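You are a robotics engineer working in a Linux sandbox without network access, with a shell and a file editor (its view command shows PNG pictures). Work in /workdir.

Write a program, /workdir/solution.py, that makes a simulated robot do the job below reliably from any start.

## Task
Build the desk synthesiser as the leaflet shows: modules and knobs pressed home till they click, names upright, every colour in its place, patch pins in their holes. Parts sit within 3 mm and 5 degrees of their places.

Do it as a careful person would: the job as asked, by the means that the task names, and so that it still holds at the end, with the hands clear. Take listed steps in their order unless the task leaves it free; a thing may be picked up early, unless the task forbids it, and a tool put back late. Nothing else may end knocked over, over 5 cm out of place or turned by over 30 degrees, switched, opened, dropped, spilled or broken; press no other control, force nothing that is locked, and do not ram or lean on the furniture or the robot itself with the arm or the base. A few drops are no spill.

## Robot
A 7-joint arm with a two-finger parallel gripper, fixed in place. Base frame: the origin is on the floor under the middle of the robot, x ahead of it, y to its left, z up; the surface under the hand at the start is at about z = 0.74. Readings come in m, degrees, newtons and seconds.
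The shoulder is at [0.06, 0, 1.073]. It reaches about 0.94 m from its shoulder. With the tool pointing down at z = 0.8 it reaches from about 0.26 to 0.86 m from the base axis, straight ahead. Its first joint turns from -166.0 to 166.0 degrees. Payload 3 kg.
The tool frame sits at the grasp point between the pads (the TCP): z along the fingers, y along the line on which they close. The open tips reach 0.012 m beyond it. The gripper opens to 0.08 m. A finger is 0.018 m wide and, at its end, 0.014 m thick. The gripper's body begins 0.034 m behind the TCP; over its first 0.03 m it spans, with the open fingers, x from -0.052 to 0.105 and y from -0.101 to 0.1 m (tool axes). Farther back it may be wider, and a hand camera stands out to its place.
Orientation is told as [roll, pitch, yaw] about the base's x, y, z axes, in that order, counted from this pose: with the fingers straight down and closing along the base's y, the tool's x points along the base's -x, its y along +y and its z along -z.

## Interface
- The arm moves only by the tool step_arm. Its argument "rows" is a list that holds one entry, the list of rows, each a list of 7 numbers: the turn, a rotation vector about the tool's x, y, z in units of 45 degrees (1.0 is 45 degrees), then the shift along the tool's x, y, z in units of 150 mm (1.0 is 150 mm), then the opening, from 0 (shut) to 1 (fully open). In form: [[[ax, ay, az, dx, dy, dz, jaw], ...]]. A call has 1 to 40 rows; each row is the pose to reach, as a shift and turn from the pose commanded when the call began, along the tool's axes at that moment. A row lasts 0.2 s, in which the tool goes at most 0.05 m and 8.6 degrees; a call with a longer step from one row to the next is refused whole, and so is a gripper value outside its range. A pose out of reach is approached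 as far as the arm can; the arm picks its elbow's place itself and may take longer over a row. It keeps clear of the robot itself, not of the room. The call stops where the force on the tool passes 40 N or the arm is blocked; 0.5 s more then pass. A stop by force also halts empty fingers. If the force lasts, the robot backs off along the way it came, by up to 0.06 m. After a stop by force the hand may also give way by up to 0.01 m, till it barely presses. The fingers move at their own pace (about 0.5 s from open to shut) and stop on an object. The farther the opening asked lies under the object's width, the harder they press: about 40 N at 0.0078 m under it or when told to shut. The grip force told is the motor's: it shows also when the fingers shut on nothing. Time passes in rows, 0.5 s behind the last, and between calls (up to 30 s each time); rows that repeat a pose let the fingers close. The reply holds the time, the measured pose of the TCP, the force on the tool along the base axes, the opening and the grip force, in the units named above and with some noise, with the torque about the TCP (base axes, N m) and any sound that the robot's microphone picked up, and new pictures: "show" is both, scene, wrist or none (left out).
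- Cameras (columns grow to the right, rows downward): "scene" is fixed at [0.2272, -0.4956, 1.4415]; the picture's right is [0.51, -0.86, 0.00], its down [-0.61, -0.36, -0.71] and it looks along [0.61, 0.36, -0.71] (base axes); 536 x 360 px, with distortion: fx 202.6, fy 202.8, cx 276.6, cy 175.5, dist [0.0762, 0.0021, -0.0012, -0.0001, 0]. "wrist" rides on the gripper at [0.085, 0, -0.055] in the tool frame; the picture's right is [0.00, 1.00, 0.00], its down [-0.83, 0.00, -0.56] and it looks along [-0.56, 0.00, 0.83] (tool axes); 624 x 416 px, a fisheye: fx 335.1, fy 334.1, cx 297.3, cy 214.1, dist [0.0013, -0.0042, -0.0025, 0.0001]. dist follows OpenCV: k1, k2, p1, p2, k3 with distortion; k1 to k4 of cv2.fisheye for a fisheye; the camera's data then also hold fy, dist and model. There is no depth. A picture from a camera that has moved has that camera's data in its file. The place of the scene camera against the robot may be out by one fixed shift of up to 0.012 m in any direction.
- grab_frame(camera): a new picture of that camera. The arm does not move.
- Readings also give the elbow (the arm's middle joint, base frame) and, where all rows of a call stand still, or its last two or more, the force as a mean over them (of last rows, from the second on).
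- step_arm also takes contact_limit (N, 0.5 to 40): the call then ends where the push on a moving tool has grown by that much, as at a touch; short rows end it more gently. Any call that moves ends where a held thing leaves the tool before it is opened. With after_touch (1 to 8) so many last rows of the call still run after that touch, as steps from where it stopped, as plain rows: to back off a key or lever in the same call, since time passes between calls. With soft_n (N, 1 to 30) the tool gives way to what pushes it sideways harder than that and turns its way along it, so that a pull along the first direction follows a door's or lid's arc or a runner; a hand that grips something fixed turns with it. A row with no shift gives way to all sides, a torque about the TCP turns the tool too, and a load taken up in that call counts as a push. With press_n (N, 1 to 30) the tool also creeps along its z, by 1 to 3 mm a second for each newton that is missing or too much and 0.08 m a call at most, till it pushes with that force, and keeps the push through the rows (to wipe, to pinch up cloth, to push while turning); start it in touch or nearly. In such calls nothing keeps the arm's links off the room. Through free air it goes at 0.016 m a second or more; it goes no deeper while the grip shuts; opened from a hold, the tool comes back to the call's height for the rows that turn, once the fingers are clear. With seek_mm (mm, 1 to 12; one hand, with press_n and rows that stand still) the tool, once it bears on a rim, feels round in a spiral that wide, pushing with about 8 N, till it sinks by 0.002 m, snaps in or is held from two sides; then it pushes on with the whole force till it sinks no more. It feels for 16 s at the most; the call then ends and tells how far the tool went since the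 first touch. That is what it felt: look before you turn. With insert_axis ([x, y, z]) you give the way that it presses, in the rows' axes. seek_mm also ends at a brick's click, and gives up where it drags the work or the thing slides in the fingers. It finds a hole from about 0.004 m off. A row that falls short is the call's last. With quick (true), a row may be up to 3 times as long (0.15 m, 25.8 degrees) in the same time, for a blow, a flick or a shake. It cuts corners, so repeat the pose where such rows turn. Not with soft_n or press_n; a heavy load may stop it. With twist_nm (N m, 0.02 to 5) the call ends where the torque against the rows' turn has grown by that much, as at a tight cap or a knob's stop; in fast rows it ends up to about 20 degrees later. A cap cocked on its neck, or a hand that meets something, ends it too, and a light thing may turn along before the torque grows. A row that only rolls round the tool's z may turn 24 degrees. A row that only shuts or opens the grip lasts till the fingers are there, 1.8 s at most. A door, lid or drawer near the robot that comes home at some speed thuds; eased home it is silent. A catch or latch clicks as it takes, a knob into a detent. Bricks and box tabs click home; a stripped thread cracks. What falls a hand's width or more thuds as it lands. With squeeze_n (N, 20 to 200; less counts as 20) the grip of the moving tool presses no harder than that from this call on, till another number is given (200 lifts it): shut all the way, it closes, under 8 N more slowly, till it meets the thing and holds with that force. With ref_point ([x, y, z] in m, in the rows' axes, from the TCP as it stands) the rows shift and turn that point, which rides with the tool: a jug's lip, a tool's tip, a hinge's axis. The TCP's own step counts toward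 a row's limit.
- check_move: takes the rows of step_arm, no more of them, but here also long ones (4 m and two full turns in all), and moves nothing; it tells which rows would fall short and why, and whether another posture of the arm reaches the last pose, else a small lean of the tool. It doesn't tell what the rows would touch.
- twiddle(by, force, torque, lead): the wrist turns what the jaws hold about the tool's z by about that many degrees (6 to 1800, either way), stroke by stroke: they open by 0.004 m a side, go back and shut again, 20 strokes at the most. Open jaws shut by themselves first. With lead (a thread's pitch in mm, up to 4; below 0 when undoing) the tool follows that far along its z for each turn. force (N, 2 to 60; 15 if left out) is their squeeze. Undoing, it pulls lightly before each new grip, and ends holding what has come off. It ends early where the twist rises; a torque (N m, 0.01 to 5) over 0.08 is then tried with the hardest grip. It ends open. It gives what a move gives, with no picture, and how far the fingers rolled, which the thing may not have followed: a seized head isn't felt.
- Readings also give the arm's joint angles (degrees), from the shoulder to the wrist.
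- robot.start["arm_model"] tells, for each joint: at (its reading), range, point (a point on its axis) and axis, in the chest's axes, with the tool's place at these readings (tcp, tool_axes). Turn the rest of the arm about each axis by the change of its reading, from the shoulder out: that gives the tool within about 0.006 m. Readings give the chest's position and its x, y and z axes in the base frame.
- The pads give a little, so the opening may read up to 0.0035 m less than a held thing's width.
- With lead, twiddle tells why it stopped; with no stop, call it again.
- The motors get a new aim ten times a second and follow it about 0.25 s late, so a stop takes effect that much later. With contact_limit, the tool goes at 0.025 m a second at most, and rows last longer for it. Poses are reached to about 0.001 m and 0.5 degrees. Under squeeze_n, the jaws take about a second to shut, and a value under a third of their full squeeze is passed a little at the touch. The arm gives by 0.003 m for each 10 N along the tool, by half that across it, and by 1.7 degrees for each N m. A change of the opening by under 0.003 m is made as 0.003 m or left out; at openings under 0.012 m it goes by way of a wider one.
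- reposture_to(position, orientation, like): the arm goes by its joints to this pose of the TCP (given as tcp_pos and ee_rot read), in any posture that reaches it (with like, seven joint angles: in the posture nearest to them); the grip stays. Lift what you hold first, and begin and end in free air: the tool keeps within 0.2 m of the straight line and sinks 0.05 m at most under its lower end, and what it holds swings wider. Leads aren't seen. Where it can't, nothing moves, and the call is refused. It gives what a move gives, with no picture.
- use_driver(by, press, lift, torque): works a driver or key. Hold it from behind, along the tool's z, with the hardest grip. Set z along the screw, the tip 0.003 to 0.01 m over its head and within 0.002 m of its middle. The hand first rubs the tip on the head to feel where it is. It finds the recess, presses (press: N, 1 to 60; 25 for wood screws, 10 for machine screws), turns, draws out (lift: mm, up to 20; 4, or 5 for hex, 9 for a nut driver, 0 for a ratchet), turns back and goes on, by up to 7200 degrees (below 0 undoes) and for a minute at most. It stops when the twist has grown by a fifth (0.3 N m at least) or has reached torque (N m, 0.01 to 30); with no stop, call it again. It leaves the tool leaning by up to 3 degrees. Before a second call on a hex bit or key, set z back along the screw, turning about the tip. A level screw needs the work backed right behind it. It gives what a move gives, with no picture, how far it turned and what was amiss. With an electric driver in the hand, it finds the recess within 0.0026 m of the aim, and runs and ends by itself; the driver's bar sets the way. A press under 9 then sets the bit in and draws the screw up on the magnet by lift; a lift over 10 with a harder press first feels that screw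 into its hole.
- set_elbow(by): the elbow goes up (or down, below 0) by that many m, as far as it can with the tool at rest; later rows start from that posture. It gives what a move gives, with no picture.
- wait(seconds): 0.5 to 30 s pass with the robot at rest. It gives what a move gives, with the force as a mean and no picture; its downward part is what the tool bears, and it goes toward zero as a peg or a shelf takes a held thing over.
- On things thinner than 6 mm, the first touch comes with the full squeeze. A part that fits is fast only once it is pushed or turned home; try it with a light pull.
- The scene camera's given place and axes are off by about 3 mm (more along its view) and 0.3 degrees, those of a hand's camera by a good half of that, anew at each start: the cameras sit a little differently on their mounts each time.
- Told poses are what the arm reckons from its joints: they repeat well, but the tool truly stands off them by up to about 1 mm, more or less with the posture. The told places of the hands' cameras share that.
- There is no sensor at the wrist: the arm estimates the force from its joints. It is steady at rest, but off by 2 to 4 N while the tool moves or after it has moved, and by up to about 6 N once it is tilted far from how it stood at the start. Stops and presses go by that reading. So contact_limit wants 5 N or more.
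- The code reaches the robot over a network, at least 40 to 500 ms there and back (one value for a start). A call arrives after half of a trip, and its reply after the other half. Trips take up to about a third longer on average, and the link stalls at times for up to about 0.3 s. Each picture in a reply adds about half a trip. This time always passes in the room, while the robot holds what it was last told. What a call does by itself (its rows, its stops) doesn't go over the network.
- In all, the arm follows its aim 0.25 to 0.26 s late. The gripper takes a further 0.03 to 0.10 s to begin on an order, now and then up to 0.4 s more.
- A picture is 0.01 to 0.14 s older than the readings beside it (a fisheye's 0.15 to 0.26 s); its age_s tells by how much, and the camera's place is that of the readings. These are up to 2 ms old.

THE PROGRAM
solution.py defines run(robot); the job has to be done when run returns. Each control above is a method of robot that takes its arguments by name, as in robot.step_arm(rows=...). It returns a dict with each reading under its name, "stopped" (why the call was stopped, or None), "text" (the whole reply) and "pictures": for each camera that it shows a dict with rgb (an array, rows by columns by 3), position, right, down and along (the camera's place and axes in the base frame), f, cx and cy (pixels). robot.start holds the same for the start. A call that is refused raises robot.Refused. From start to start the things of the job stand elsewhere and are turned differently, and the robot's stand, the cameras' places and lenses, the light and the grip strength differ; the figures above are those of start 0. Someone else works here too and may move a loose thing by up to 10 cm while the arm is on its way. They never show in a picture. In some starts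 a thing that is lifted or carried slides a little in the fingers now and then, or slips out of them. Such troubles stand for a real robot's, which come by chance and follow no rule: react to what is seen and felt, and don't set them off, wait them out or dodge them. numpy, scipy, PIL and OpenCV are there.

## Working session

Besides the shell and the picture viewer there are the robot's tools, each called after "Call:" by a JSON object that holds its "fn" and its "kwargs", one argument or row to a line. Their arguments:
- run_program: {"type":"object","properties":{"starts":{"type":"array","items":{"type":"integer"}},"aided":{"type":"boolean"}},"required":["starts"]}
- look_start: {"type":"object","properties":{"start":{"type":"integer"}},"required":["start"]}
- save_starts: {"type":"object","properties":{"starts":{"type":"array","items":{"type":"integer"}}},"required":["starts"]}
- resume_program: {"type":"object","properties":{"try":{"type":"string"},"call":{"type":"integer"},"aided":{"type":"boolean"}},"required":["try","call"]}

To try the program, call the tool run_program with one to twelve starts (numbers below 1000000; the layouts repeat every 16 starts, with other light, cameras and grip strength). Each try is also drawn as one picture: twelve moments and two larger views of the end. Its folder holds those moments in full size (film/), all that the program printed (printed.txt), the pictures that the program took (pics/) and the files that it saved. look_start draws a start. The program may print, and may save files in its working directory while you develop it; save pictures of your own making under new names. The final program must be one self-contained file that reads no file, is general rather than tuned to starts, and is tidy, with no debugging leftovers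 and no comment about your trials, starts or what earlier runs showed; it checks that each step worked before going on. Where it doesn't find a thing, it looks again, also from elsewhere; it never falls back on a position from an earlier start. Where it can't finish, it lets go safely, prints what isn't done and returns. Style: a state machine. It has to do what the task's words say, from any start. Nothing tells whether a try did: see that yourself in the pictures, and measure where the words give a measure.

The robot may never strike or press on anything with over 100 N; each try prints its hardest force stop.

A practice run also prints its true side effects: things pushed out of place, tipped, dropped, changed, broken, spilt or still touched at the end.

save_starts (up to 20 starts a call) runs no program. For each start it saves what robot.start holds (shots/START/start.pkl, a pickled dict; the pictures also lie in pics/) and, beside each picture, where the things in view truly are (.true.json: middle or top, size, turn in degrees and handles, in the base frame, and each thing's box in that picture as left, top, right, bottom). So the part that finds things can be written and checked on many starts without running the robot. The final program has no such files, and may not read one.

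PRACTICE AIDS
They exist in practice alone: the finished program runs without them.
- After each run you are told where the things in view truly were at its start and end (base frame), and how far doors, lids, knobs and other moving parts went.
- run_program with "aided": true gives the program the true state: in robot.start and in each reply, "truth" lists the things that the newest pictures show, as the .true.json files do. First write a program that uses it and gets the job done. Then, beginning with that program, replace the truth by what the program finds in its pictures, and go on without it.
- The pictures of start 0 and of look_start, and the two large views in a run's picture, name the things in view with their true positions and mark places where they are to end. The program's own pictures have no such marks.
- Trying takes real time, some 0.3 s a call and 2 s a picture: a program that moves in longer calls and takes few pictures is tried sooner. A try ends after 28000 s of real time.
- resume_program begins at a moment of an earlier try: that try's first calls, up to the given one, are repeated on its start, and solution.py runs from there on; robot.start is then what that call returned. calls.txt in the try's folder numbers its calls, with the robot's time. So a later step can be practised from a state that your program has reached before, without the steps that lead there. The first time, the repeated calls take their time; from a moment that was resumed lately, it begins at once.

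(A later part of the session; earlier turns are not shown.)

View /workdir/runs/002_start1/pics/000_scene.png

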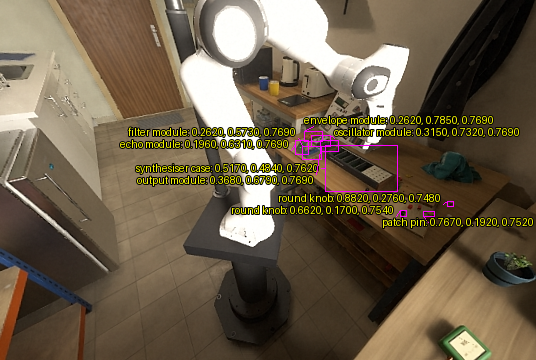

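View /workdir/runs/002_start1/pics/000_wrist.png

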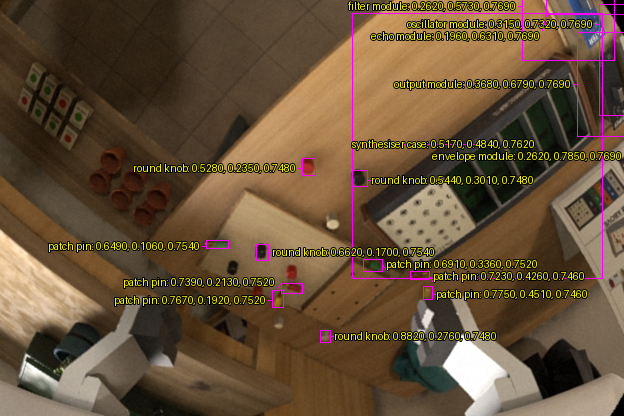

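```bash
cd /workdir && mkdir -p v && python3 -c "
import pickle, cv2, numpy as np
for cam in ['scene','wrist']:
    for g in range(2):
        ims=[]
        for s in range(8*g,8*g+8):
            d=pickle.load(open(f'shots/{s}/start.pkl','rb'))
            im=d['pictures'][cam]['rgb'][:,:,::-1].copy()
            im=cv2.resize(im,(624,416))
            cv2.putText(im,str(s),(5,25),0,1,(0,255,255),2)
            ims.append(im)
        ims.append(np.zeros_like(ims[0]))
        cv2.imwrite(f'v/all_{cam}_{g}.png',np.vstack([np.hstack(ims[i*3:i*3+3]) for i in range(3)]))
for s in range(16):
    d=pickle.load(open(f'shots/{s}/start.pkl','rb'))
    print(s,d['tcp_pos'],d['ee_rot'],d['joint angles'],d['chest position'],d['pictures']['scene']['position'],d['pictures']['scene']['rgb'].shape,d['pictures']['scene']['f'],d['pictures']['wrist']['rgb'].shape,d['pictures']['wrist']['f'],d['pictures']['wrist']['model'],d['pictures']['wrist']['position']-d['tcp_pos'],d['pictures']['wrist']['along'])
"
python3 - <<'E'
import json
for s in range(16):
    th={}
    for c in ['scene','wrist']:
        for t in json.load(open(f'/workdir/shots/{s}/pics/000_{c}.true.json'))['things']:
            th[(t['name'],tuple(t['centre']))]=t
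    print('---',s)
    for k,t in th.items(): print('  ',t['name'],t['centre'],t['size'],t['yaw'],t['tilt'],{a:b for a,b in t.items() if a not in('name','centre','size','yaw','tilt','box')})
E
```

```text
0 [0.5369, -0.0148, 1.0948] [0.0, 0.0, 0.0] [-0.6, -13.1, -1.1, 129.6, -0.3, 63.5, -1.5] [-0.0001, 0.0001, 1.0729] [ 0.2272 -0.4956  1.4415] (360, 536, 3) 202.6 (416, 624, 3) 335.1 fisheye [-0.0858 -0.0003  0.0555] [ 5.610e-01  2.000e-04 -8.278e-01]
1 [0.4314, 0.2216, 1.0662] [0.0, 0.0, 0.0] [29.1, -19.5, 1.7, 140.2, 0.7, 59.3, 30.3] [-0.0001, -0.0001, 1.0729] [ 0.2184 -0.4908  1.4424] (360, 536, 3) 200.8 (416, 624, 3) 335.1 fisheye [-0.0846  0.0015  0.0556] [ 5.613e-01 -5.000e-04 -8.276e-01]
2 [0.5408, 0.007, 1.0761] [0.0, 0.0, 0.0] [0.5, -11.5, 0.3, 130.9, 0.1, 60.7, 0.8] [0.0001, 0.0001, 1.073] [0.3969 0.4956 1.4392] (360, 536, 3) 200.1 (416, 624, 3) 335.1 fisheye [-0.0863 -0.0002  0.0558] [ 5.622e-01 -5.000e-04 -8.270e-01]
3 [0.2157, 0.3114, 1.0254] [0.0, 0.0, 0.0] [62.9, -33.0, 0.5, 157.6, 0.3, 55.3, 63.2] [0.0001, -0.0001, 1.0732] [0.3977 0.4989 1.4383] (360, 536, 3) 257.9 (416, 624, 3) 335.1 fisheye [-0.0854 -0.001   0.0556] [ 5.616e-01  2.000e-04 -8.274e-01]
4 [0.5003, 0.2431, 1.0222] [0.0, 0.0, 0.0] [28.8, -4.3, 0.1, 131.4, 0.0, 52.9, 28.9] [-0.0, 0.0, 1.0732] [0.0564 0.4978 1.2801] (360, 536, 3) 183.2 (416, 624, 3) 335.1 fisheye [-0.0845  0.0006  0.0554] [ 5.630e-01 -4.000e-04 -8.264e-01]
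5 [0.4187, 0.2414, 1.0675] [0.0, 0.0, 0.0] [33.9, -19.6, 0.1, 140.1, 0.0, 59.5, 34.0] [0.0, 0.0, 1.0731] [0.0574 0.6454 1.2817] (360, 536, 3) 238.8 (416, 624, 3) 335.1 fisheye [-0.0862  0.0003  0.0555] [ 5.619e-01  2.000e-04 -8.272e-01]
6 [0.5244, -0.0619, 0.9947] [0.0, 0.0, 0.0] [17.2, -8.4, -24.6, 139.5, -4.6, 48.3, -4.2] [-0.0, 0.0, 1.0728] [0.0515 0.6436 1.4399] (360, 536, 3) 222.0 (416, 624, 3) 335.1 fisheye [-0.0842  0.0008  0.056 ] [ 0.5618  0.0018 -0.8272]
7 [0.4535, 0.1722, 1.0196] [0.1, -0.2, 0.3] [22.7, -16.7, 0.9, 144.9, 0.3, 51.6, 23.1] [0.0, -0.0, 1.0731] [0.0564 0.5039 1.4406] (360, 536, 3) 174.6 (416, 624, 3) 335.1 fisheye [-0.0855  0.0003  0.0555] [ 0.5645  0.0055 -0.8254]
8 [0.3836, -0.1018, 1.0952] [0.0, 0.0, 0.0] [-16.3, -39.2, -1.0, 151.3, -0.7, 67.9, -16.8] [0.0, 0.0001, 1.0731] [0.0577 0.4999 1.4408] (360, 536, 3) 174.6 (416, 624, 3) 335.1 fisheye [-0.0859 -0.0002  0.0554] [ 0.5626 -0.0015 -0.8267]
9 [0.5342, 0.0582, 1.0238] [0.0, -0.1, -0.1] [6.8, -8.7, 0.2, 136.0, 0.1, 52.6, 7.0] [-0.0, -0.0001, 1.073] [ 0.2272 -0.6437  1.444 ] (360, 536, 3) 251.6 (416, 624, 3) 335.1 fisheye [-0.0856  0.001   0.0555] [ 5.635e-01  4.000e-04 -8.261e-01]
10 [0.4299, 0.1207, 1.0239] [0.0, 0.0, 0.0] [16.4, -24.5, 1.6, 151.2, 0.9, 53.3, 17.4] [0.0001, -0.0, 1.073] [0.0587 0.6484 1.282 ] (360, 536, 3) 174.6 (416, 624, 3) 335.1 fisheye [-0.0842  0.0005  0.0557] [ 0.5632 -0.0013 -0.8263]
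11 [0.3605, 0.384, 1.0657] [0.0, 0.0, 0.0] [51.6, -9.8, 0.3, 130.6, 0.1, 59.2, 51.9] [0.0001, -0.0, 1.0731] [0.4036 0.6469 1.439 ] (360, 536, 3) 271.4 (416, 624, 3) 335.1 fisheye [-8.59e-02 -1.00e-04  5.56e-02] [ 5.632e-01  6.000e-04 -8.263e-01]
12 [0.5046, -0.0367, 1.096] [0.0, 0.0, 0.0] [-2.7, -18.6, -1.8, 134.9, -0.7, 63.8, -4.2] [-0.0001, 0.0001, 1.073] [0.2241 0.6447 1.44  ] (360, 536, 3) 192.3 (416, 624, 3) 335.1 fisheye [-0.0855 -0.0011  0.0553] [ 0.5616  0.0019 -0.8274]
13 [0.4129, 0.2549, 1.0664] [0.0, 0.0, 0.0] [33.8, -19.1, 1.9, 139.8, 0.8, 59.2, 35.3] [0.0, 0.0001, 1.0731] [0.0581 0.4996 1.2811] (360, 536, 3) 235.3 (416, 624, 3) 335.1 fisheye [-0.0858  0.0008  0.0553] [ 5.637e-01  1.000e-04 -8.260e-01]
14 [0.3797, 0.2168, 1.0715] [-0.1, 0.0, 0.1] [34.1, -28.5, 0.0, 147.1, 0.0, 61.4, 34.1] [0.0, -0.0001, 1.0729] [0.2264 0.6459 1.2807] (360, 536, 3) 205.0 (416, 624, 3) 335.1 fisheye [-0.0855  0.0005  0.0554] [ 5.609e-01  6.000e-04 -8.279e-01]
15 [0.4702, 0.1188, 1.0539] [0.0, 0.1, 0.0] [16.0, -19.7, 0.1, 142.3, 0.0, 57.5, 16.2] [-0.0001, -0.0001, 1.0733] [ 0.0569 -0.4946  1.4418] (360, 536, 3) 239.2 (416, 624, 3) 335.1 fisheye [-0.0856  0.0005  0.0554] [ 0.5614 -0.0024 -0.8275]
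--- 0
   synthesiser case [0.468, 0.357, 0.762] [0.36, 0.14, 0.044] -142.0 0 {'foot_top_z': [0.74, 0.784]}
   patch pin [0.766, 0.284, 0.746] [0.012, 0.012, 0.033] 30.0 90 {'foot_top_z': [0.74, 0.752]}
   patch pin [0.868, 0.085, 0.746] [0.012, 0.012, 0.033] -34.0 90 {'foot_top_z': [0.74, 0.752]}
   patch pin [0.798, 0.046, 0.749] [0.012, 0.012, 0.033] 24.0 102 {'foot_top_z': [0.738, 0.76]}
   patch pin [0.859, 0.167, 0.746] [0.012, 0.012, 0.033] -140.0 90 {'foot_top_z': [0.738, 0.753]}
   patch pin [0.861, 0.208, 0.746] [0.012, 0.012, 0.033] 16.0 90 {'foot_top_z': [0.74, 0.752]}
   oscillator module [0.324, 0.59, 0.769] [0.045, 0.128, 0.046] -48.0 0 {'foot_top_z': [0.746, 0.792]}
   filter module [0.264, 0.434, 0.769] [0.045, 0.128, 0.046] -48.0 0 {'foot_top_z': [0.746, 0.792]}
   envelope module [0.274, 0.646, 0.769] [0.045, 0.128, 0.046] -48.0 0 {'foot_top_z': [0.746, 0.792]}
   echo module [0.163, 0.544, 0.769] [0.045, 0.128, 0.046] -48.0 0 {'foot_top_z': [0.746, 0.792]}
   output module [0.375, 0.535, 0.769] [0.045, 0.128, 0.046] -48.0 0 {'foot_top_z': [0.746, 0.792]}
   round knob [0.624, 0.225, 0.748] [0.016, 0.016, 0.017] 118.0 0 {'foot_top_z': [0.74, 0.757]}
   round knob [0.668, 0.053, 0.754] [0.016, 0.016, 0.017] 45.0 0 {'foot_top_z': [0.746, 0.763]}
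   round knob [0.616, 0.001, 0.754] [0.016, 0.016, 0.017] -123.0 0 {'foot_top_z': [0.746, 0.763]}
   round knob [0.507, 0.128, 0.748] [0.016, 0.016, 0.017] 110.0 0 {'foot_top_z': [0.74, 0.757]}
   round knob [0.669, -0.079, 0.748] [0.016, 0.016, 0.017] -90.0 0 {'foot_top_z': [0.74, 0.757]}
--- 1
   synthesiser case [0.517, 0.484, 0.762] [0.36, 0.14, 0.044] -46.0 0 {'foot_top_z': [0.74, 0.784]}
   patch pin [0.723, 0.426, 0.746] [0.012, 0.012, 0.033] 12.0 90 {'foot_top_z': [0.74, 0.752]}
   patch pin [0.739, 0.213, 0.752] [0.012, 0.012, 0.033] 153.0 90 {'foot_top_z': [0.746, 0.758]}
   patch pin [0.767, 0.192, 0.752] [0.012, 0.012, 0.033] 75.0 80 {'foot_top_z': [0.742, 0.762]}
   patch pin [0.775, 0.451, 0.746] [0.012, 0.012, 0.033] -92.0 90 {'foot_top_z': [0.74, 0.752]}
   patch pin [0.649, 0.106, 0.754] [0.012, 0.012, 0.033] 173.0 99 {'foot_top_z': [0.745, 0.764]}
   patch pin [0.691, 0.336, 0.752] [0.012, 0.012, 0.033] 147.0 90 {'foot_top_z': [0.743, 0.76]}
   oscillator module [0.315, 0.732, 0.769] [0.045, 0.128, 0.046] -45.0 0 {'foot_top_z': [0.746, 0.792]}
   filter module [0.262, 0.573, 0.769] [0.045, 0.128, 0.046] -45.0 0 {'foot_top_z': [0.746, 0.792]}
   envelope module [0.262, 0.785, 0.769] [0.045, 0.128, 0.046] -45.0 0 {'foot_top_z': [0.746, 0.792]}
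   echo module [0.196, 0.631, 0.769] [0.045, 0.128, 0.046] -13.0 0 {'foot_top_z': [0.746, 0.792]}
   output module [0.368, 0.679, 0.769] [0.045, 0.128, 0.046] -45.0 0 {'foot_top_z': [0.746, 0.792]}
   round knob [0.528, 0.235, 0.748] [0.016, 0.016, 0.017] -7.0 0 {'foot_top_z': [0.74, 0.757]}
   round knob [0.662, 0.17, 0.754] [0.016, 0.016, 0.017] 102.0 0 {'foot_top_z': [0.746, 0.763]}
   round knob [0.882, 0.276, 0.748] [0.016, 0.016, 0.017] 149.0 0 {'foot_top_z': [0.74, 0.757]}
   round knob [0.544, 0.301, 0.748] [0.016, 0.016, 0.017] -81.0 0 {'foot_top_z': [0.74, 0.757]}
--- 2
   synthesiser case [0.44, 0.305, 0.762] [0.36, 0.14, 0.044] -122.0 0 {'foot_top_z': [0.74, 0.784]}
   patch pin [0.745, 0.259, 0.746] [0.012, 0.012, 0.033] 27.0 90 {'foot_top_z': [0.74, 0.752]}
   patch pin [0.805, 0.057, 0.746] [0.012, 0.012, 0.033] 130.0 90 {'foot_top_z': [0.74, 0.752]}
   patch pin [0.761, -0.039, 0.746] [0.012, 0.012, 0.033] 85.0 90 {'foot_top_z': [0.74, 0.752]}
   patch pin [0.761, 0.196, 0.746] [0.012, 0.012, 0.033] -73.0 90 {'foot_top_z': [0.738, 0.753]}
   patch pin [0.817, 0.1, 0.753] [0.012, 0.012, 0.033] 67.0 76 {'foot_top_z': [0.742, 0.763]}
   patch pin [0.695, 0.194, 0.755] [0.012, 0.012, 0.033] 150.0 90 {'foot_top_z': [0.747, 0.762]}
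   oscillator module [0.301, 0.565, 0.769] [0.045, 0.128, 0.046] -48.0 0 {'foot_top_z': [0.746, 0.792]}
   filter module [0.241, 0.408, 0.769] [0.045, 0.128, 0.046] -48.0 0 {'foot_top_z': [0.746, 0.792]}
   envelope module [0.25, 0.62, 0.769] [0.045, 0.128, 0.046] -48.0 0 {'foot_top_z': [0.746, 0.792]}
   echo module [0.177, 0.49, 0.769] [0.045, 0.128, 0.046] -167.0 0 {'foot_top_z': [0.746, 0.792]}
   output module [0.351, 0.509, 0.769] [0.045, 0.128, 0.046] -48.0 0 {'foot_top_z': [0.746, 0.792]}
   round knob [0.556, 0.041, 0.754] [0.016, 0.016, 0.017] -174.0 0 {'foot_top_z': [0.746, 0.763]}
   round knob [0.587, -0.075, 0.748] [0.016, 0.016, 0.017] -27.0 0 {'foot_top_z': [0.74, 0.757]}
   round knob [0.644, -0.073, 0.754] [0.016, 0.016, 0.017] 97.0 0 {'foot_top_z': [0.746, 0.763]}
   round knob [0.66, 0.111, 0.754] [0.016, 0.016, 0.017] 165.0 0 {'foot_top_z': [0.746, 0.763]}
--- 3
   synthesiser case [0.504, 0.364, 0.762] [0.36, 0.14, 0.044] 134.0 0 {'foot_top_z': [0.74, 0.784]}
   patch pin [0.757, 0.251, 0.754] [0.012, 0.012, 0.033] 139.0 129 {'foot_top_z': [0.739, 0.77]}
   patch pin [0.785, 0.073, 0.746] [0.012, 0.012, 0.033] 160.0 90 {'foot_top_z': [0.74, 0.752]}
   patch pin [0.711, 0.07, 0.752] [0.012, 0.012, 0.033] -62.0 90 {'foot_top_z': [0.743, 0.76]}
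   patch pin [0.743, 0.306, 0.746] [0.012, 0.012, 0.033] 36.0 90 {'foot_top_z': [0.74, 0.752]}
   patch pin [0.785, 0.17, 0.764] [0.012, 0.012, 0.033] -45.0 0 {'foot_top_z': [0.748, 0.781]}
   patch pin [0.823, 0.252, 0.746] [0.012, 0.012, 0.033] 1.0 90 {'foot_top_z': [0.74, 0.752]}
   oscillator module [0.279, 0.626, 0.769] [0.045, 0.128, 0.046] -45.0 0 {'foot_top_z': [0.746, 0.792]}
   filter module [0.226, 0.467, 0.769] [0.045, 0.128, 0.046] -45.0 0 {'foot_top_z': [0.746, 0.792]}
   envelope module [0.226, 0.679, 0.769] [0.045, 0.128, 0.046] -45.0 0 {'foot_top_z': [0.746, 0.792]}
   echo module [0.158, 0.547, 0.769] [0.045, 0.128, 0.046] 82.0 0 {'foot_top_z': [0.746, 0.792]}
   output module [0.332, 0.573, 0.769] [0.045, 0.128, 0.046] -45.0 0 {'foot_top_z': [0.746, 0.792]}
   round knob [0.505, 0.19, 0.748] [0.016, 0.016, 0.017] -142.0 0 {'foot_top_z': [0.74, 0.757]}
   round knob [0.842, 0.176, 0.748] [0.016, 0.016, 0.017] 98.0 0 {'foot_top_z': [0.74, 0.757]}
   round knob [0.62, -0.001, 0.754] [0.016, 0.016, 0.017] 57.0 0 {'foot_top_z': [0.746, 0.763]}
   round knob [0.545, 0.174, 0.748] [0.016, 0.016, 0.017] -112.0 0 {'foot_top_z': [0.74, 0.757]}
--- 4
   synthesiser case [0.494, 0.369, 0.762] [0.36, 0.14, 0.044] -44.0 0 {'foot_top_z': [0.74, 0.784]}
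   patch pin [0.718, 0.28, 0.752] [0.012, 0.012, 0.033] 135.0 90 {'foot_top_z': [0.743, 0.76]}
   patch pin [0.788, 0.076, 0.746] [0.012, 0.012, 0.033] -144.0 90 {'foot_top_z': [0.74, 0.752]}
   patch pin [0.73, 0.173, 0.752] [0.012, 0.012, 0.033] 57.0 90 {'foot_top_z': [0.744, 0.759]}
   patch pin [0.707, 0.445, 0.746] [0.012, 0.012, 0.033] 37.0 90 {'foot_top_z': [0.74, 0.752]}
   patch pin [0.848, 0.213, 0.752] [0.012, 0.012, 0.033] 37.0 90 {'foot_top_z': [0.744, 0.759]}
   patch pin [0.733, 0.327, 0.756] [0.012, 0.012, 0.033] -146.0 180 {'foot_top_z': [0.74, 0.773]}
   oscillator module [0.315, 0.661, 0.769] [0.045, 0.128, 0.046] -45.0 0 {'foot_top_z': [0.746, 0.792]}
   filter module [0.262, 0.502, 0.769] [0.045, 0.128, 0.046] -45.0 0 {'foot_top_z': [0.746, 0.792]}
   envelope module [0.262, 0.714, 0.769] [0.045, 0.128, 0.046] -45.0 0 {'foot_top_z': [0.746, 0.792]}
   echo module [0.161, 0.571, 0.769] [0.045, 0.128, 0.046] 14.0 0 {'foot_top_z': [0.746, 0.792]}
   output module [0.368, 0.608, 0.769] [0.045, 0.128, 0.046] -45.0 0 {'foot_top_z': [0.746, 0.792]}
   round knob [0.646, 0.204, 0.754] [0.016, 0.016, 0.017] -10.0 0 {'foot_top_z': [0.746, 0.763]}
   round knob [0.668, 0.124, 0.754] [0.016, 0.016, 0.017] 45.0 0 {'foot_top_z': [0.746, 0.763]}
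   round knob [0.672, 0.068, 0.754] [0.016, 0.016, 0.017] 88.0 0 {'foot_top_z': [0.746, 0.763]}
   round knob [0.504, 0.182, 0.748] [0.016, 0.016, 0.017] 170.0 0 {'foot_top_z': [0.74, 0.757]}
--- 5
   synthesiser case [0.481, 0.347, 0.762] [0.36, 0.14, 0.044] 69.0 0 {'foot_top_z': [0.74, 0.784]}
   patch pin [0.734, 0.297, 0.746] [0.012, 0.012, 0.033] -174.0 90 {'foot_top_z': [0.74, 0.752]}
   patch pin [0.855, 0.085, 0.746] [0.012, 0.012, 0.033] 135.0 90 {'foot_top_z': [0.74, 0.752]}
   patch pin [0.81, 0.052, 0.746] [0.012, 0.012, 0.033] -18.0 90 {'foot_top_z': [0.74, 0.752]}
   patch pin [0.703, 0.261, 0.746] [0.012, 0.012, 0.033] 84.0 90 {'foot_top_z': [0.74, 0.752]}
   patch pin [0.696, -0.002, 0.752] [0.012, 0.012, 0.033] -20.0 90 {'foot_top_z': [0.743, 0.76]}
   patch pin [0.822, 0.252, 0.746] [0.012, 0.012, 0.033] -117.0 90 {'foot_top_z': [0.74, 0.752]}
   oscillator module [0.32, 0.597, 0.769] [0.045, 0.128, 0.046] -43.0 0 {'foot_top_z': [0.746, 0.792]}
   filter module [0.273, 0.436, 0.769] [0.045, 0.128, 0.046] -43.0 0 {'foot_top_z': [0.746, 0.792]}
   envelope module [0.265, 0.648, 0.769] [0.045, 0.128, 0.046] -43.0 0 {'foot_top_z': [0.746, 0.792]}
   echo module [0.186, 0.507, 0.769] [0.045, 0.128, 0.046] -46.0 0 {'foot_top_z': [0.746, 0.792]}
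   output module [0.375, 0.546, 0.769] [0.045, 0.128, 0.046] -43.0 0 {'foot_top_z': [0.746, 0.792]}
   round knob [0.501, 0.085, 0.748] [0.016, 0.016, 0.017] -30.0 0 {'foot_top_z': [0.74, 0.757]}
   round knob [0.654, 0.059, 0.754] [0.016, 0.016, 0.017] 155.0 0 {'foot_top_z': [0.746, 0.763]}
   round knob [0.703, -0.099, 0.748] [0.016, 0.016, 0.017] -123.0 180 {'foot_top_z': [0.74, 0.757]}
   round knob [0.59, 0.18, 0.748] [0.016, 0.016, 0.017] -27.0 0 {'foot_top_z': [0.74, 0.757]}
--- 6
   synthesiser case [0.443, 0.308, 0.762] [0.36, 0.14, 0.044] -46.0 0 {'foot_top_z': [0.74, 0.784]}
   patch pin [0.722, 0.238, 0.746] [0.012, 0.012, 0.033] -109.0 90 {'foot_top_z': [0.74, 0.752]}
   patch pin [0.785, 0.06, 0.746] [0.012, 0.012, 0.033] -3.0 90 {'foot_top_z': [0.74, 0.752]}
   patch pin [0.719, 0.04, 0.746] [0.012, 0.012, 0.033] 166.0 90 {'foot_top_z': [0.738, 0.753]}
   patch pin [0.673, 0.239, 0.754] [0.012, 0.012, 0.033] 70.0 100 {'foot_top_z': [0.745, 0.764]}
   patch pin [0.799, 0.19, 0.746] [0.012, 0.012, 0.033] 10.0 90 {'foot_top_z': [0.738, 0.754]}
   patch pin [0.625, 0.3, 0.746] [0.012, 0.012, 0.033] -161.0 90 {'foot_top_z': [0.74, 0.752]}
   oscillator module [0.264, 0.606, 0.769] [0.045, 0.128, 0.046] -45.0 0 {'foot_top_z': [0.746, 0.792]}
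   filter module [0.21, 0.447, 0.769] [0.045, 0.128, 0.046] -45.0 0 {'foot_top_z': [0.746, 0.792]}
   envelope module [0.211, 0.659, 0.769] [0.045, 0.128, 0.046] -45.0 0 {'foot_top_z': [0.746, 0.792]}
   echo module [0.118, 0.541, 0.77] [0.045, 0.128, 0.046] -100.0 1 {'foot_top_z': [0.746, 0.793]}
   output module [0.317, 0.553, 0.769] [0.045, 0.128, 0.046] -45.0 0 {'foot_top_z': [0.746, 0.792]}
   round knob [0.616, 0.1, 0.754] [0.016, 0.016, 0.017] -168.0 0 {'foot_top_z': [0.746, 0.763]}
   round knob [0.598, 0.053, 0.754] [0.016, 0.016, 0.017] 45.0 0 {'foot_top_z': [0.746, 0.763]}
   round knob [0.527, -0.016, 0.748] [0.016, 0.016, 0.017] 57.0 0 {'foot_top_z': [0.74, 0.757]}
   round knob [0.447, 0.096, 0.748] [0.016, 0.016, 0.017] -146.0 0 {'foot_top_z': [0.74, 0.757]}
--- 7
   synthesiser case [0.309, 0.431, 0.762] [0.36, 0.14, 0.044] 51.0 0 {'foot_top_z': [0.74, 0.784]}
   patch pin [0.581, 0.285, 0.752] [0.012, 0.012, 0.033] 135.0 90 {'foot_top_z': [0.743, 0.76]}
   patch pin [0.66, 0.068, 0.746] [0.012, 0.012, 0.033] 122.0 90 {'foot_top_z': [0.74, 0.752]}
   patch pin [0.658, 0.141, 0.756] [0.012, 0.012, 0.033] 151.0 106 {'foot_top_z': [0.746, 0.767]}
   patch pin [0.546, 0.396, 0.746] [0.012, 0.012, 0.033] -8.0 90 {'foot_top_z': [0.74, 0.752]}
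   patch pin [0.679, 0.205, 0.764] [0.012, 0.012, 0.033] -45.0 0 {'foot_top_z': [0.748, 0.781]}
   patch pin [0.506, 0.367, 0.746] [0.012, 0.012, 0.033] 136.0 90 {'foot_top_z': [0.74, 0.752]}
   oscillator module [0.202, 0.7, 0.769] [0.045, 0.128, 0.046] -44.0 0 {'foot_top_z': [0.746, 0.792]}
   filter module [0.151, 0.54, 0.769] [0.045, 0.128, 0.046] -44.0 0 {'foot_top_z': [0.746, 0.792]}
   envelope module [0.148, 0.752, 0.769] [0.045, 0.128, 0.046] -44.0 0 {'foot_top_z': [0.746, 0.792]}
   echo module [0.042, 0.622, 0.769] [0.045, 0.128, 0.046] -41.0 0 {'foot_top_z': [0.746, 0.792]}
   output module [0.256, 0.647, 0.769] [0.045, 0.128, 0.046] -44.0 0 {'foot_top_z': [0.746, 0.792]}
   round knob [0.446, 0.098, 0.754] [0.016, 0.016, 0.017] 29.0 0 {'foot_top_z': [0.746, 0.763]}
   round knob [0.532, 0.036, 0.754] [0.016, 0.016, 0.017] 163.0 0 {'foot_top_z': [0.746, 0.763]}
   round knob [0.732, 0.17, 0.748] [0.016, 0.016, 0.017] 37.0 90 {'foot_top_z': [0.738, 0.758]}
   round knob [0.451, 0.219, 0.748] [0.016, 0.016, 0.017] -6.0 0 {'foot_top_z': [0.74, 0.757]}
--- 8
   synthesiser case [0.481, 0.405, 0.762] [0.36, 0.14, 0.044] -102.0 0 {'foot_top_z': [0.74, 0.784]}
   patch pin [0.752, 0.343, 0.746] [0.012, 0.012, 0.033] 115.0 90 {'foot_top_z': [0.74, 0.752]}
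   patch pin [0.732, 0.147, 0.752] [0.012, 0.012, 0.033] -94.0 90 {'foot_top_z': [0.744, 0.759]}
   patch pin [0.759, 0.157, 0.752] [0.012, 0.012, 0.033] -121.0 90 {'foot_top_z': [0.743, 0.76]}
   patch pin [0.699, 0.351, 0.746] [0.012, 0.012, 0.033] -28.0 90 {'foot_top_z': [0.74, 0.752]}
   patch pin [0.737, 0.386, 0.746] [0.012, 0.012, 0.033] -63.0 90 {'foot_top_z': [0.74, 0.752]}
   oscillator module [0.335, 0.683, 0.769] [0.045, 0.128, 0.046] -46.0 0 {'foot_top_z': [0.746, 0.792]}
   filter module [0.28, 0.525, 0.769] [0.045, 0.128, 0.046] -46.0 0 {'foot_top_z': [0.746, 0.792]}
   envelope module [0.283, 0.737, 0.769] [0.045, 0.128, 0.046] -46.0 0 {'foot_top_z': [0.746, 0.792]}
   echo module [0.175, 0.632, 0.769] [0.045, 0.128, 0.046] -46.0 0 {'foot_top_z': [0.746, 0.792]}
   output module [0.387, 0.629, 0.769] [0.045, 0.128, 0.046] -46.0 0 {'foot_top_z': [0.746, 0.792]}
   round knob [0.663, 0.174, 0.754] [0.016, 0.016, 0.017] 69.0 0 {'foot_top_z': [0.746, 0.763]}
   round knob [0.689, 0.119, 0.754] [0.016, 0.016, 0.017] 99.0 0 {'foot_top_z': [0.746, 0.763]}
   round knob [0.651, 0.0, 0.748] [0.016, 0.016, 0.017] 97.0 0 {'foot_top_z': [0.74, 0.757]}
   round knob [0.633, 0.159, 0.754] [0.016, 0.016, 0.017] 45.0 0 {'foot_top_z': [0.746, 0.763]}
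   round knob [0.633, 0.088, 0.754] [0.016, 0.016, 0.017] 45.0 0 {'foot_top_z': [0.746, 0.763]}
--- 9
   synthesiser case [0.685, -0.069, 0.762] [0.36, 0.14, 0.044] 8.0 0 {'foot_top_z': [0.74, 0.784]}
   patch pin [0.836, -0.379, 0.746] [0.012, 0.012, 0.033] -9.0 90 {'foot_top_z': [0.738, 0.753]}
   patch pin [0.725, -0.385, 0.764] [0.012, 0.012, 0.033] -90.0 0 {'foot_top_z': [0.748, 0.781]}
   patch pin [0.665, -0.454, 0.746] [0.012, 0.012, 0.033] -87.0 90 {'foot_top_z': [0.74, 0.752]}
   patch pin [0.86, -0.269, 0.746] [0.012, 0.012, 0.033] -92.0 90 {'foot_top_z': [0.737, 0.754]}
   patch pin [0.655, -0.318, 0.752] [0.012, 0.012, 0.033] -172.0 90 {'foot_top_z': [0.746, 0.758]}
   patch pin [0.8, -0.332, 0.752] [0.012, 0.012, 0.033] -6.0 90 {'foot_top_z': [0.746, 0.758]}
   oscillator module [0.74, 0.295, 0.769] [0.045, 0.128, 0.046] -90.0 0 {'foot_top_z': [0.746, 0.792]}
   filter module [0.653, 0.094, 0.763] [0.045, 0.128, 0.046] 124.0 0 {'foot_top_z': [0.74, 0.786]}
   envelope module [0.74, 0.37, 0.769] [0.045, 0.128, 0.046] -90.0 0 {'foot_top_z': [0.746, 0.792]}
   echo module [0.585, 0.346, 0.769] [0.045, 0.128, 0.046] -88.0 0 {'foot_top_z': [0.746, 0.792]}
   output module [0.74, 0.22, 0.769] [0.045, 0.128, 0.046] -90.0 0 {'foot_top_z': [0.746, 0.792]}
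   round knob [0.61, -0.204, 0.748] [0.016, 0.016, 0.017] 7.0 0 {'foot_top_z': [0.74, 0.757]}
   round knob [0.627, -0.355, 0.754] [0.016, 0.016, 0.017] -171.0 0 {'foot_top_z': [0.746, 0.763]}
   round knob [0.56, -0.385, 0.754] [0.016, 0.016, 0.017] 0.0 0 {'foot_top_z': [0.746, 0.763]}
   round knob [0.535, -0.203, 0.748] [0.016, 0.016, 0.017] -7.0 0 {'foot_top_z': [0.74, 0.757]}
--- 10
   synthesiser case [0.441, 0.335, 0.762] [0.36, 0.14, 0.044] -50.0 0 {'foot_top_z': [0.74, 0.784]}
   patch pin [0.788, 0.249, 0.746] [0.012, 0.012, 0.033] 93.0 90 {'foot_top_z': [0.74, 0.752]}
   patch pin [0.705, 0.067, 0.752] [0.012, 0.012, 0.033] 64.0 80 {'foot_top_z': [0.741, 0.763]}
   patch pin [0.73, 0.018, 0.746] [0.012, 0.012, 0.033] -101.0 90 {'foot_top_z': [0.74, 0.752]}
   patch pin [0.732, 0.263, 0.746] [0.012, 0.012, 0.033] -178.0 90 {'foot_top_z': [0.74, 0.752]}
   patch pin [0.75, 0.134, 0.764] [0.012, 0.012, 0.033] -45.0 0 {'foot_top_z': [0.748, 0.781]}
   patch pin [0.661, 0.315, 0.746] [0.012, 0.012, 0.033] 0.0 90 {'foot_top_z': [0.74, 0.752]}
   oscillator module [0.252, 0.599, 0.769] [0.045, 0.128, 0.046] -48.0 0 {'foot_top_z': [0.746, 0.792]}
   filter module [0.192, 0.443, 0.769] [0.045, 0.128, 0.046] -48.0 0 {'foot_top_z': [0.746, 0.792]}
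   envelope module [0.201, 0.655, 0.769] [0.045, 0.128, 0.046] -48.0 0 {'foot_top_z': [0.746, 0.792]}
   echo module [0.127, 0.503, 0.769] [0.045, 0.128, 0.046] 157.0 0 {'foot_top_z': [0.746, 0.792]}
   output module [0.303, 0.544, 0.769] [0.045, 0.128, 0.046] -48.0 0 {'foot_top_z': [0.746, 0.792]}
   round knob [0.49, 0.125, 0.748] [0.016, 0.016, 0.017] 128.0 0 {'foot_top_z': [0.74, 0.757]}
   round knob [0.598, 0.053, 0.754] [0.016, 0.016, 0.017] 45.0 0 {'foot_top_z': [0.746, 0.763]}
   round knob [0.598, -0.018, 0.754] [0.016, 0.016, 0.017] 45.0 0 {'foot_top_z': [0.746, 0.763]}
   round knob [0.447, 0.082, 0.748] [0.016, 0.016, 0.017] 88.0 0 {'foot_top_z': [0.74, 0.757]}
--- 11
   synthesiser case [0.576, 0.377, 0.762] [0.36, 0.14, 0.044] 52.0 0 {'foot_top_z': [0.74, 0.784]}
   patch pin [0.761, 0.342, 0.746] [0.012, 0.012, 0.033] -163.0 90 {'foot_top_z': [0.74, 0.752]}
   patch pin [0.857, 0.116, 0.752] [0.012, 0.012, 0.033] -136.0 90 {'foot_top_z': [0.744, 0.759]}
   patch pin [0.836, 0.144, 0.752] [0.012, 0.012, 0.033] 49.0 90 {'foot_top_z': [0.744, 0.759]}
   patch pin [0.772, 0.222, 0.746] [0.012, 0.012, 0.033] 142.0 90 {'foot_top_z': [0.738, 0.753]}
   patch pin [0.809, 0.076, 0.752] [0.012, 0.012, 0.033] -60.0 90 {'foot_top_z': [0.744, 0.759]}
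   patch pin [0.779, 0.288, 0.746] [0.012, 0.012, 0.033] -112.0 90 {'foot_top_z': [0.74, 0.752]}
   oscillator module [0.448, 0.641, 0.769] [0.045, 0.128, 0.046] -35.0 0 {'foot_top_z': [0.746, 0.792]}
   filter module [0.422, 0.475, 0.769] [0.045, 0.128, 0.046] -35.0 0 {'foot_top_z': [0.746, 0.792]}
   envelope module [0.386, 0.684, 0.769] [0.045, 0.128, 0.046] -35.0 0 {'foot_top_z': [0.746, 0.792]}
   echo module [0.332, 0.543, 0.769] [0.045, 0.128, 0.046] -122.0 0 {'foot_top_z': [0.746, 0.792]}
   output module [0.509, 0.598, 0.769] [0.045, 0.128, 0.046] -35.0 0 {'foot_top_z': [0.746, 0.792]}
   round knob [0.698, 0.199, 0.748] [0.016, 0.016, 0.017] 35.0 0 {'foot_top_z': [0.74, 0.757]}
   round knob [0.774, 0.088, 0.754] [0.016, 0.016, 0.017] 45.0 0 {'foot_top_z': [0.746, 0.763]}
   round knob [0.772, -0.011, 0.754] [0.016, 0.016, 0.017] -35.0 0 {'foot_top_z': [0.746, 0.763]}
   round knob [0.812, 0.175, 0.754] [0.016, 0.016, 0.017] 145.0 0 {'foot_top_z': [0.746, 0.763]}
--- 12
   synthesiser case [0.519, 0.405, 0.762] [0.36, 0.14, 0.044] -46.0 0 {'foot_top_z': [0.74, 0.784]}
   patch pin [0.706, 0.432, 0.746] [0.012, 0.012, 0.033] -73.0 90 {'foot_top_z': [0.74, 0.752]}
   patch pin [0.823, 0.123, 0.756] [0.012, 0.012, 0.033] -75.0 180 {'foot_top_z': [0.74, 0.773]}
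   patch pin [0.75, 0.205, 0.764] [0.012, 0.012, 0.033] -45.0 0 {'foot_top_z': [0.748, 0.781]}
   patch pin [0.803, 0.324, 0.746] [0.012, 0.012, 0.033] 25.0 90 {'foot_top_z': [0.737, 0.754]}
   patch pin [0.856, 0.204, 0.752] [0.012, 0.012, 0.033] -44.0 90 {'foot_top_z': [0.744, 0.759]}
   patch pin [0.82, 0.278, 0.746] [0.012, 0.012, 0.033] 17.0 90 {'foot_top_z': [0.74, 0.752]}
   oscillator module [0.32, 0.671, 0.769] [0.045, 0.128, 0.046] -46.0 0 {'foot_top_z': [0.746, 0.792]}
   filter module [0.265, 0.513, 0.769] [0.045, 0.128, 0.046] -46.0 0 {'foot_top_z': [0.746, 0.792]}
   envelope module [0.268, 0.725, 0.769] [0.045, 0.128, 0.046] -46.0 0 {'foot_top_z': [0.746, 0.792]}
   echo module [0.203, 0.598, 0.769] [0.045, 0.128, 0.046] -139.0 0 {'foot_top_z': [0.746, 0.792]}
   output module [0.373, 0.618, 0.769] [0.045, 0.128, 0.046] -46.0 0 {'foot_top_z': [0.746, 0.792]}
   round knob [0.562, 0.197, 0.748] [0.016, 0.016, 0.017] 57.0 0 {'foot_top_z': [0.74, 0.757]}
   round knob [0.666, 0.137, 0.754] [0.016, 0.016, 0.017] 129.0 0 {'foot_top_z': [0.746, 0.763]}
   round knob [0.669, 0.022, 0.754] [0.016, 0.016, 0.017] -44.0 0 {'foot_top_z': [0.746, 0.763]}
   round knob [0.627, 0.215, 0.748] [0.016, 0.016, 0.017] 27.0 0 {'foot_top_z': [0.74, 0.757]}
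--- 13
   synthesiser case [0.565, 0.35, 0.762] [0.36, 0.14, 0.044] -44.0 0 {'foot_top_z': [0.74, 0.784]}
   patch pin [0.872, 0.261, 0.746] [0.012, 0.012, 0.033] 53.0 90 {'foot_top_z': [0.74, 0.752]}
   patch pin [0.845, 0.099, 0.75] [0.012, 0.012, 0.033] 50.0 105 {'foot_top_z': [0.738, 0.761]}
   patch pin [0.785, 0.17, 0.764] [0.012, 0.012, 0.033] -45.0 0 {'foot_top_z': [0.748, 0.781]}
   patch pin [0.744, 0.352, 0.746] [0.012, 0.012, 0.033] -85.0 90 {'foot_top_z': [0.74, 0.752]}
   patch pin [0.69, 0.013, 0.752] [0.012, 0.012, 0.033] 100.0 90 {'foot_top_z': [0.744, 0.759]}
   patch pin [0.842, 0.319, 0.746] [0.012, 0.012, 0.033] 147.0 90 {'foot_top_z': [0.74, 0.752]}
   oscillator module [0.35, 0.626, 0.769] [0.045, 0.128, 0.046] -45.0 0 {'foot_top_z': [0.746, 0.792]}
   filter module [0.297, 0.467, 0.769] [0.045, 0.128, 0.046] -45.0 0 {'foot_top_z': [0.746, 0.792]}
   envelope module [0.297, 0.679, 0.769] [0.045, 0.128, 0.046] -45.0 0 {'foot_top_z': [0.746, 0.792]}
   echo module [0.233, 0.537, 0.769] [0.045, 0.128, 0.046] -63.0 0 {'foot_top_z': [0.746, 0.792]}
   output module [0.403, 0.573, 0.769] [0.045, 0.128, 0.046] -45.0 0 {'foot_top_z': [0.746, 0.792]}
   round knob [0.673, 0.159, 0.754] [0.016, 0.016, 0.017] 114.0 0 {'foot_top_z': [0.746, 0.763]}
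   round knob [0.704, 0.088, 0.754] [0.016, 0.016, 0.017] 45.0 0 {'foot_top_z': [0.746, 0.763]}
   round knob [0.906, 0.131, 0.748] [0.016, 0.016, 0.017] -137.0 90 {'foot_top_z': [0.738, 0.758]}
   round knob [0.576, 0.195, 0.748] [0.016, 0.016, 0.017] 114.0 0 {'foot_top_z': [0.74, 0.757]}
--- 14
   synthesiser case [0.531, 0.344, 0.762] [0.36, 0.14, 0.044] -132.0 0 {'foot_top_z': [0.74, 0.784]}
   patch pin [0.8, 0.3, 0.746] [0.012, 0.012, 0.033] 130.0 90 {'foot_top_z': [0.74, 0.752]}
   patch pin [0.885, 0.03, 0.746] [0.012, 0.012, 0.033] -59.0 90 {'foot_top_z': [0.74, 0.752]}
   patch pin [0.721, 0.267, 0.746] [0.012, 0.012, 0.033] 178.0 90 {'foot_top_z': [0.74, 0.752]}
   patch pin [0.832, 0.277, 0.746] [0.012, 0.012, 0.033] -99.0 90 {'foot_top_z': [0.74, 0.752]}
   oscillator module [0.409, 0.609, 0.769] [0.045, 0.128, 0.046] -35.0 0 {'foot_top_z': [0.746, 0.792]}
   filter module [0.383, 0.443, 0.769] [0.045, 0.128, 0.046] -35.0 0 {'foot_top_z': [0.746, 0.792]}
   envelope module [0.348, 0.652, 0.769] [0.045, 0.128, 0.046] -35.0 0 {'foot_top_z': [0.746, 0.792]}
   echo module [0.31, 0.495, 0.769] [0.045, 0.128, 0.046] -50.0 0 {'foot_top_z': [0.746, 0.792]}
   output module [0.47, 0.565, 0.769] [0.045, 0.128, 0.046] -35.0 0 {'foot_top_z': [0.746, 0.792]}
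   round knob [0.674, 0.121, 0.748] [0.016, 0.016, 0.017] -153.0 0 {'foot_top_z': [0.74, 0.757]}
   round knob [0.739, 0.053, 0.754] [0.016, 0.016, 0.017] 45.0 0 {'foot_top_z': [0.746, 0.763]}
   round knob [0.724, -0.036, 0.754] [0.016, 0.016, 0.017] 144.0 0 {'foot_top_z': [0.746, 0.763]}
   round knob [0.601, 0.085, 0.748] [0.016, 0.016, 0.017] 11.0 0 {'foot_top_z': [0.74, 0.757]}
   round knob [0.742, 0.007, 0.754] [0.016, 0.016, 0.017] -140.0 0 {'foot_top_z': [0.746, 0.763]}
   round knob [0.805, 0.071, 0.754] [0.016, 0.016, 0.017] 135.0 0 {'foot_top_z': [0.746, 0.763]}
--- 15
   synthesiser case [0.64, -0.135, 0.762] [0.36, 0.14, 0.044] -90.0 0 {'foot_top_z': [0.74, 0.784]}
   patch pin [0.743, -0.24, 0.746] [0.012, 0.012, 0.033] -33.0 90 {'foot_top_z': [0.74, 0.752]}
   patch pin [0.626, -0.513, 0.754] [0.012, 0.012, 0.033] -165.0 100 {'foot_top_z': [0.745, 0.764]}
   patch pin [0.648, -0.437, 0.752] [0.012, 0.012, 0.033] 162.0 90 {'foot_top_z': [0.746, 0.758]}
   patch pin [0.751, -0.31, 0.746] [0.012, 0.012, 0.033] -127.0 90 {'foot_top_z': [0.74, 0.752]}
   patch pin [0.774, -0.498, 0.756] [0.012, 0.012, 0.033] 97.0 180 {'foot_top_z': [0.74, 0.773]}
   patch pin [0.831, -0.32, 0.746] [0.012, 0.012, 0.033] 36.0 90 {'foot_top_z': [0.74, 0.752]}
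   oscillator module [0.69, 0.195, 0.769] [0.045, 0.128, 0.046] -90.0 0 {'foot_top_z': [0.746, 0.792]}
   filter module [0.54, 0.12, 0.769] [0.045, 0.128, 0.046] -90.0 0 {'foot_top_z': [0.746, 0.792]}
   envelope module [0.69, 0.27, 0.769] [0.045, 0.128, 0.046] -90.0 0 {'foot_top_z': [0.746, 0.792]}
   echo module [0.54, 0.27, 0.769] [0.045, 0.128, 0.046] -90.0 0 {'foot_top_z': [0.746, 0.792]}
   output module [0.69, 0.12, 0.769] [0.045, 0.128, 0.046] -90.0 0 {'foot_top_z': [0.746, 0.792]}
   round knob [0.574, -0.373, 0.754] [0.016, 0.016, 0.017] -132.0 0 {'foot_top_z': [0.746, 0.763]}
   round knob [0.56, -0.435, 0.754] [0.016, 0.016, 0.017] 0.0 0 {'foot_top_z': [0.746, 0.763]}
   round knob [0.503, -0.456, 0.754] [0.016, 0.016, 0.017] -80.0 0 {'foot_top_z': [0.746, 0.763]}
   round knob [0.459, -0.301, 0.748] [0.016, 0.016, 0.017] 29.0 0 {'foot_top_z': [0.74, 0.757]}
```

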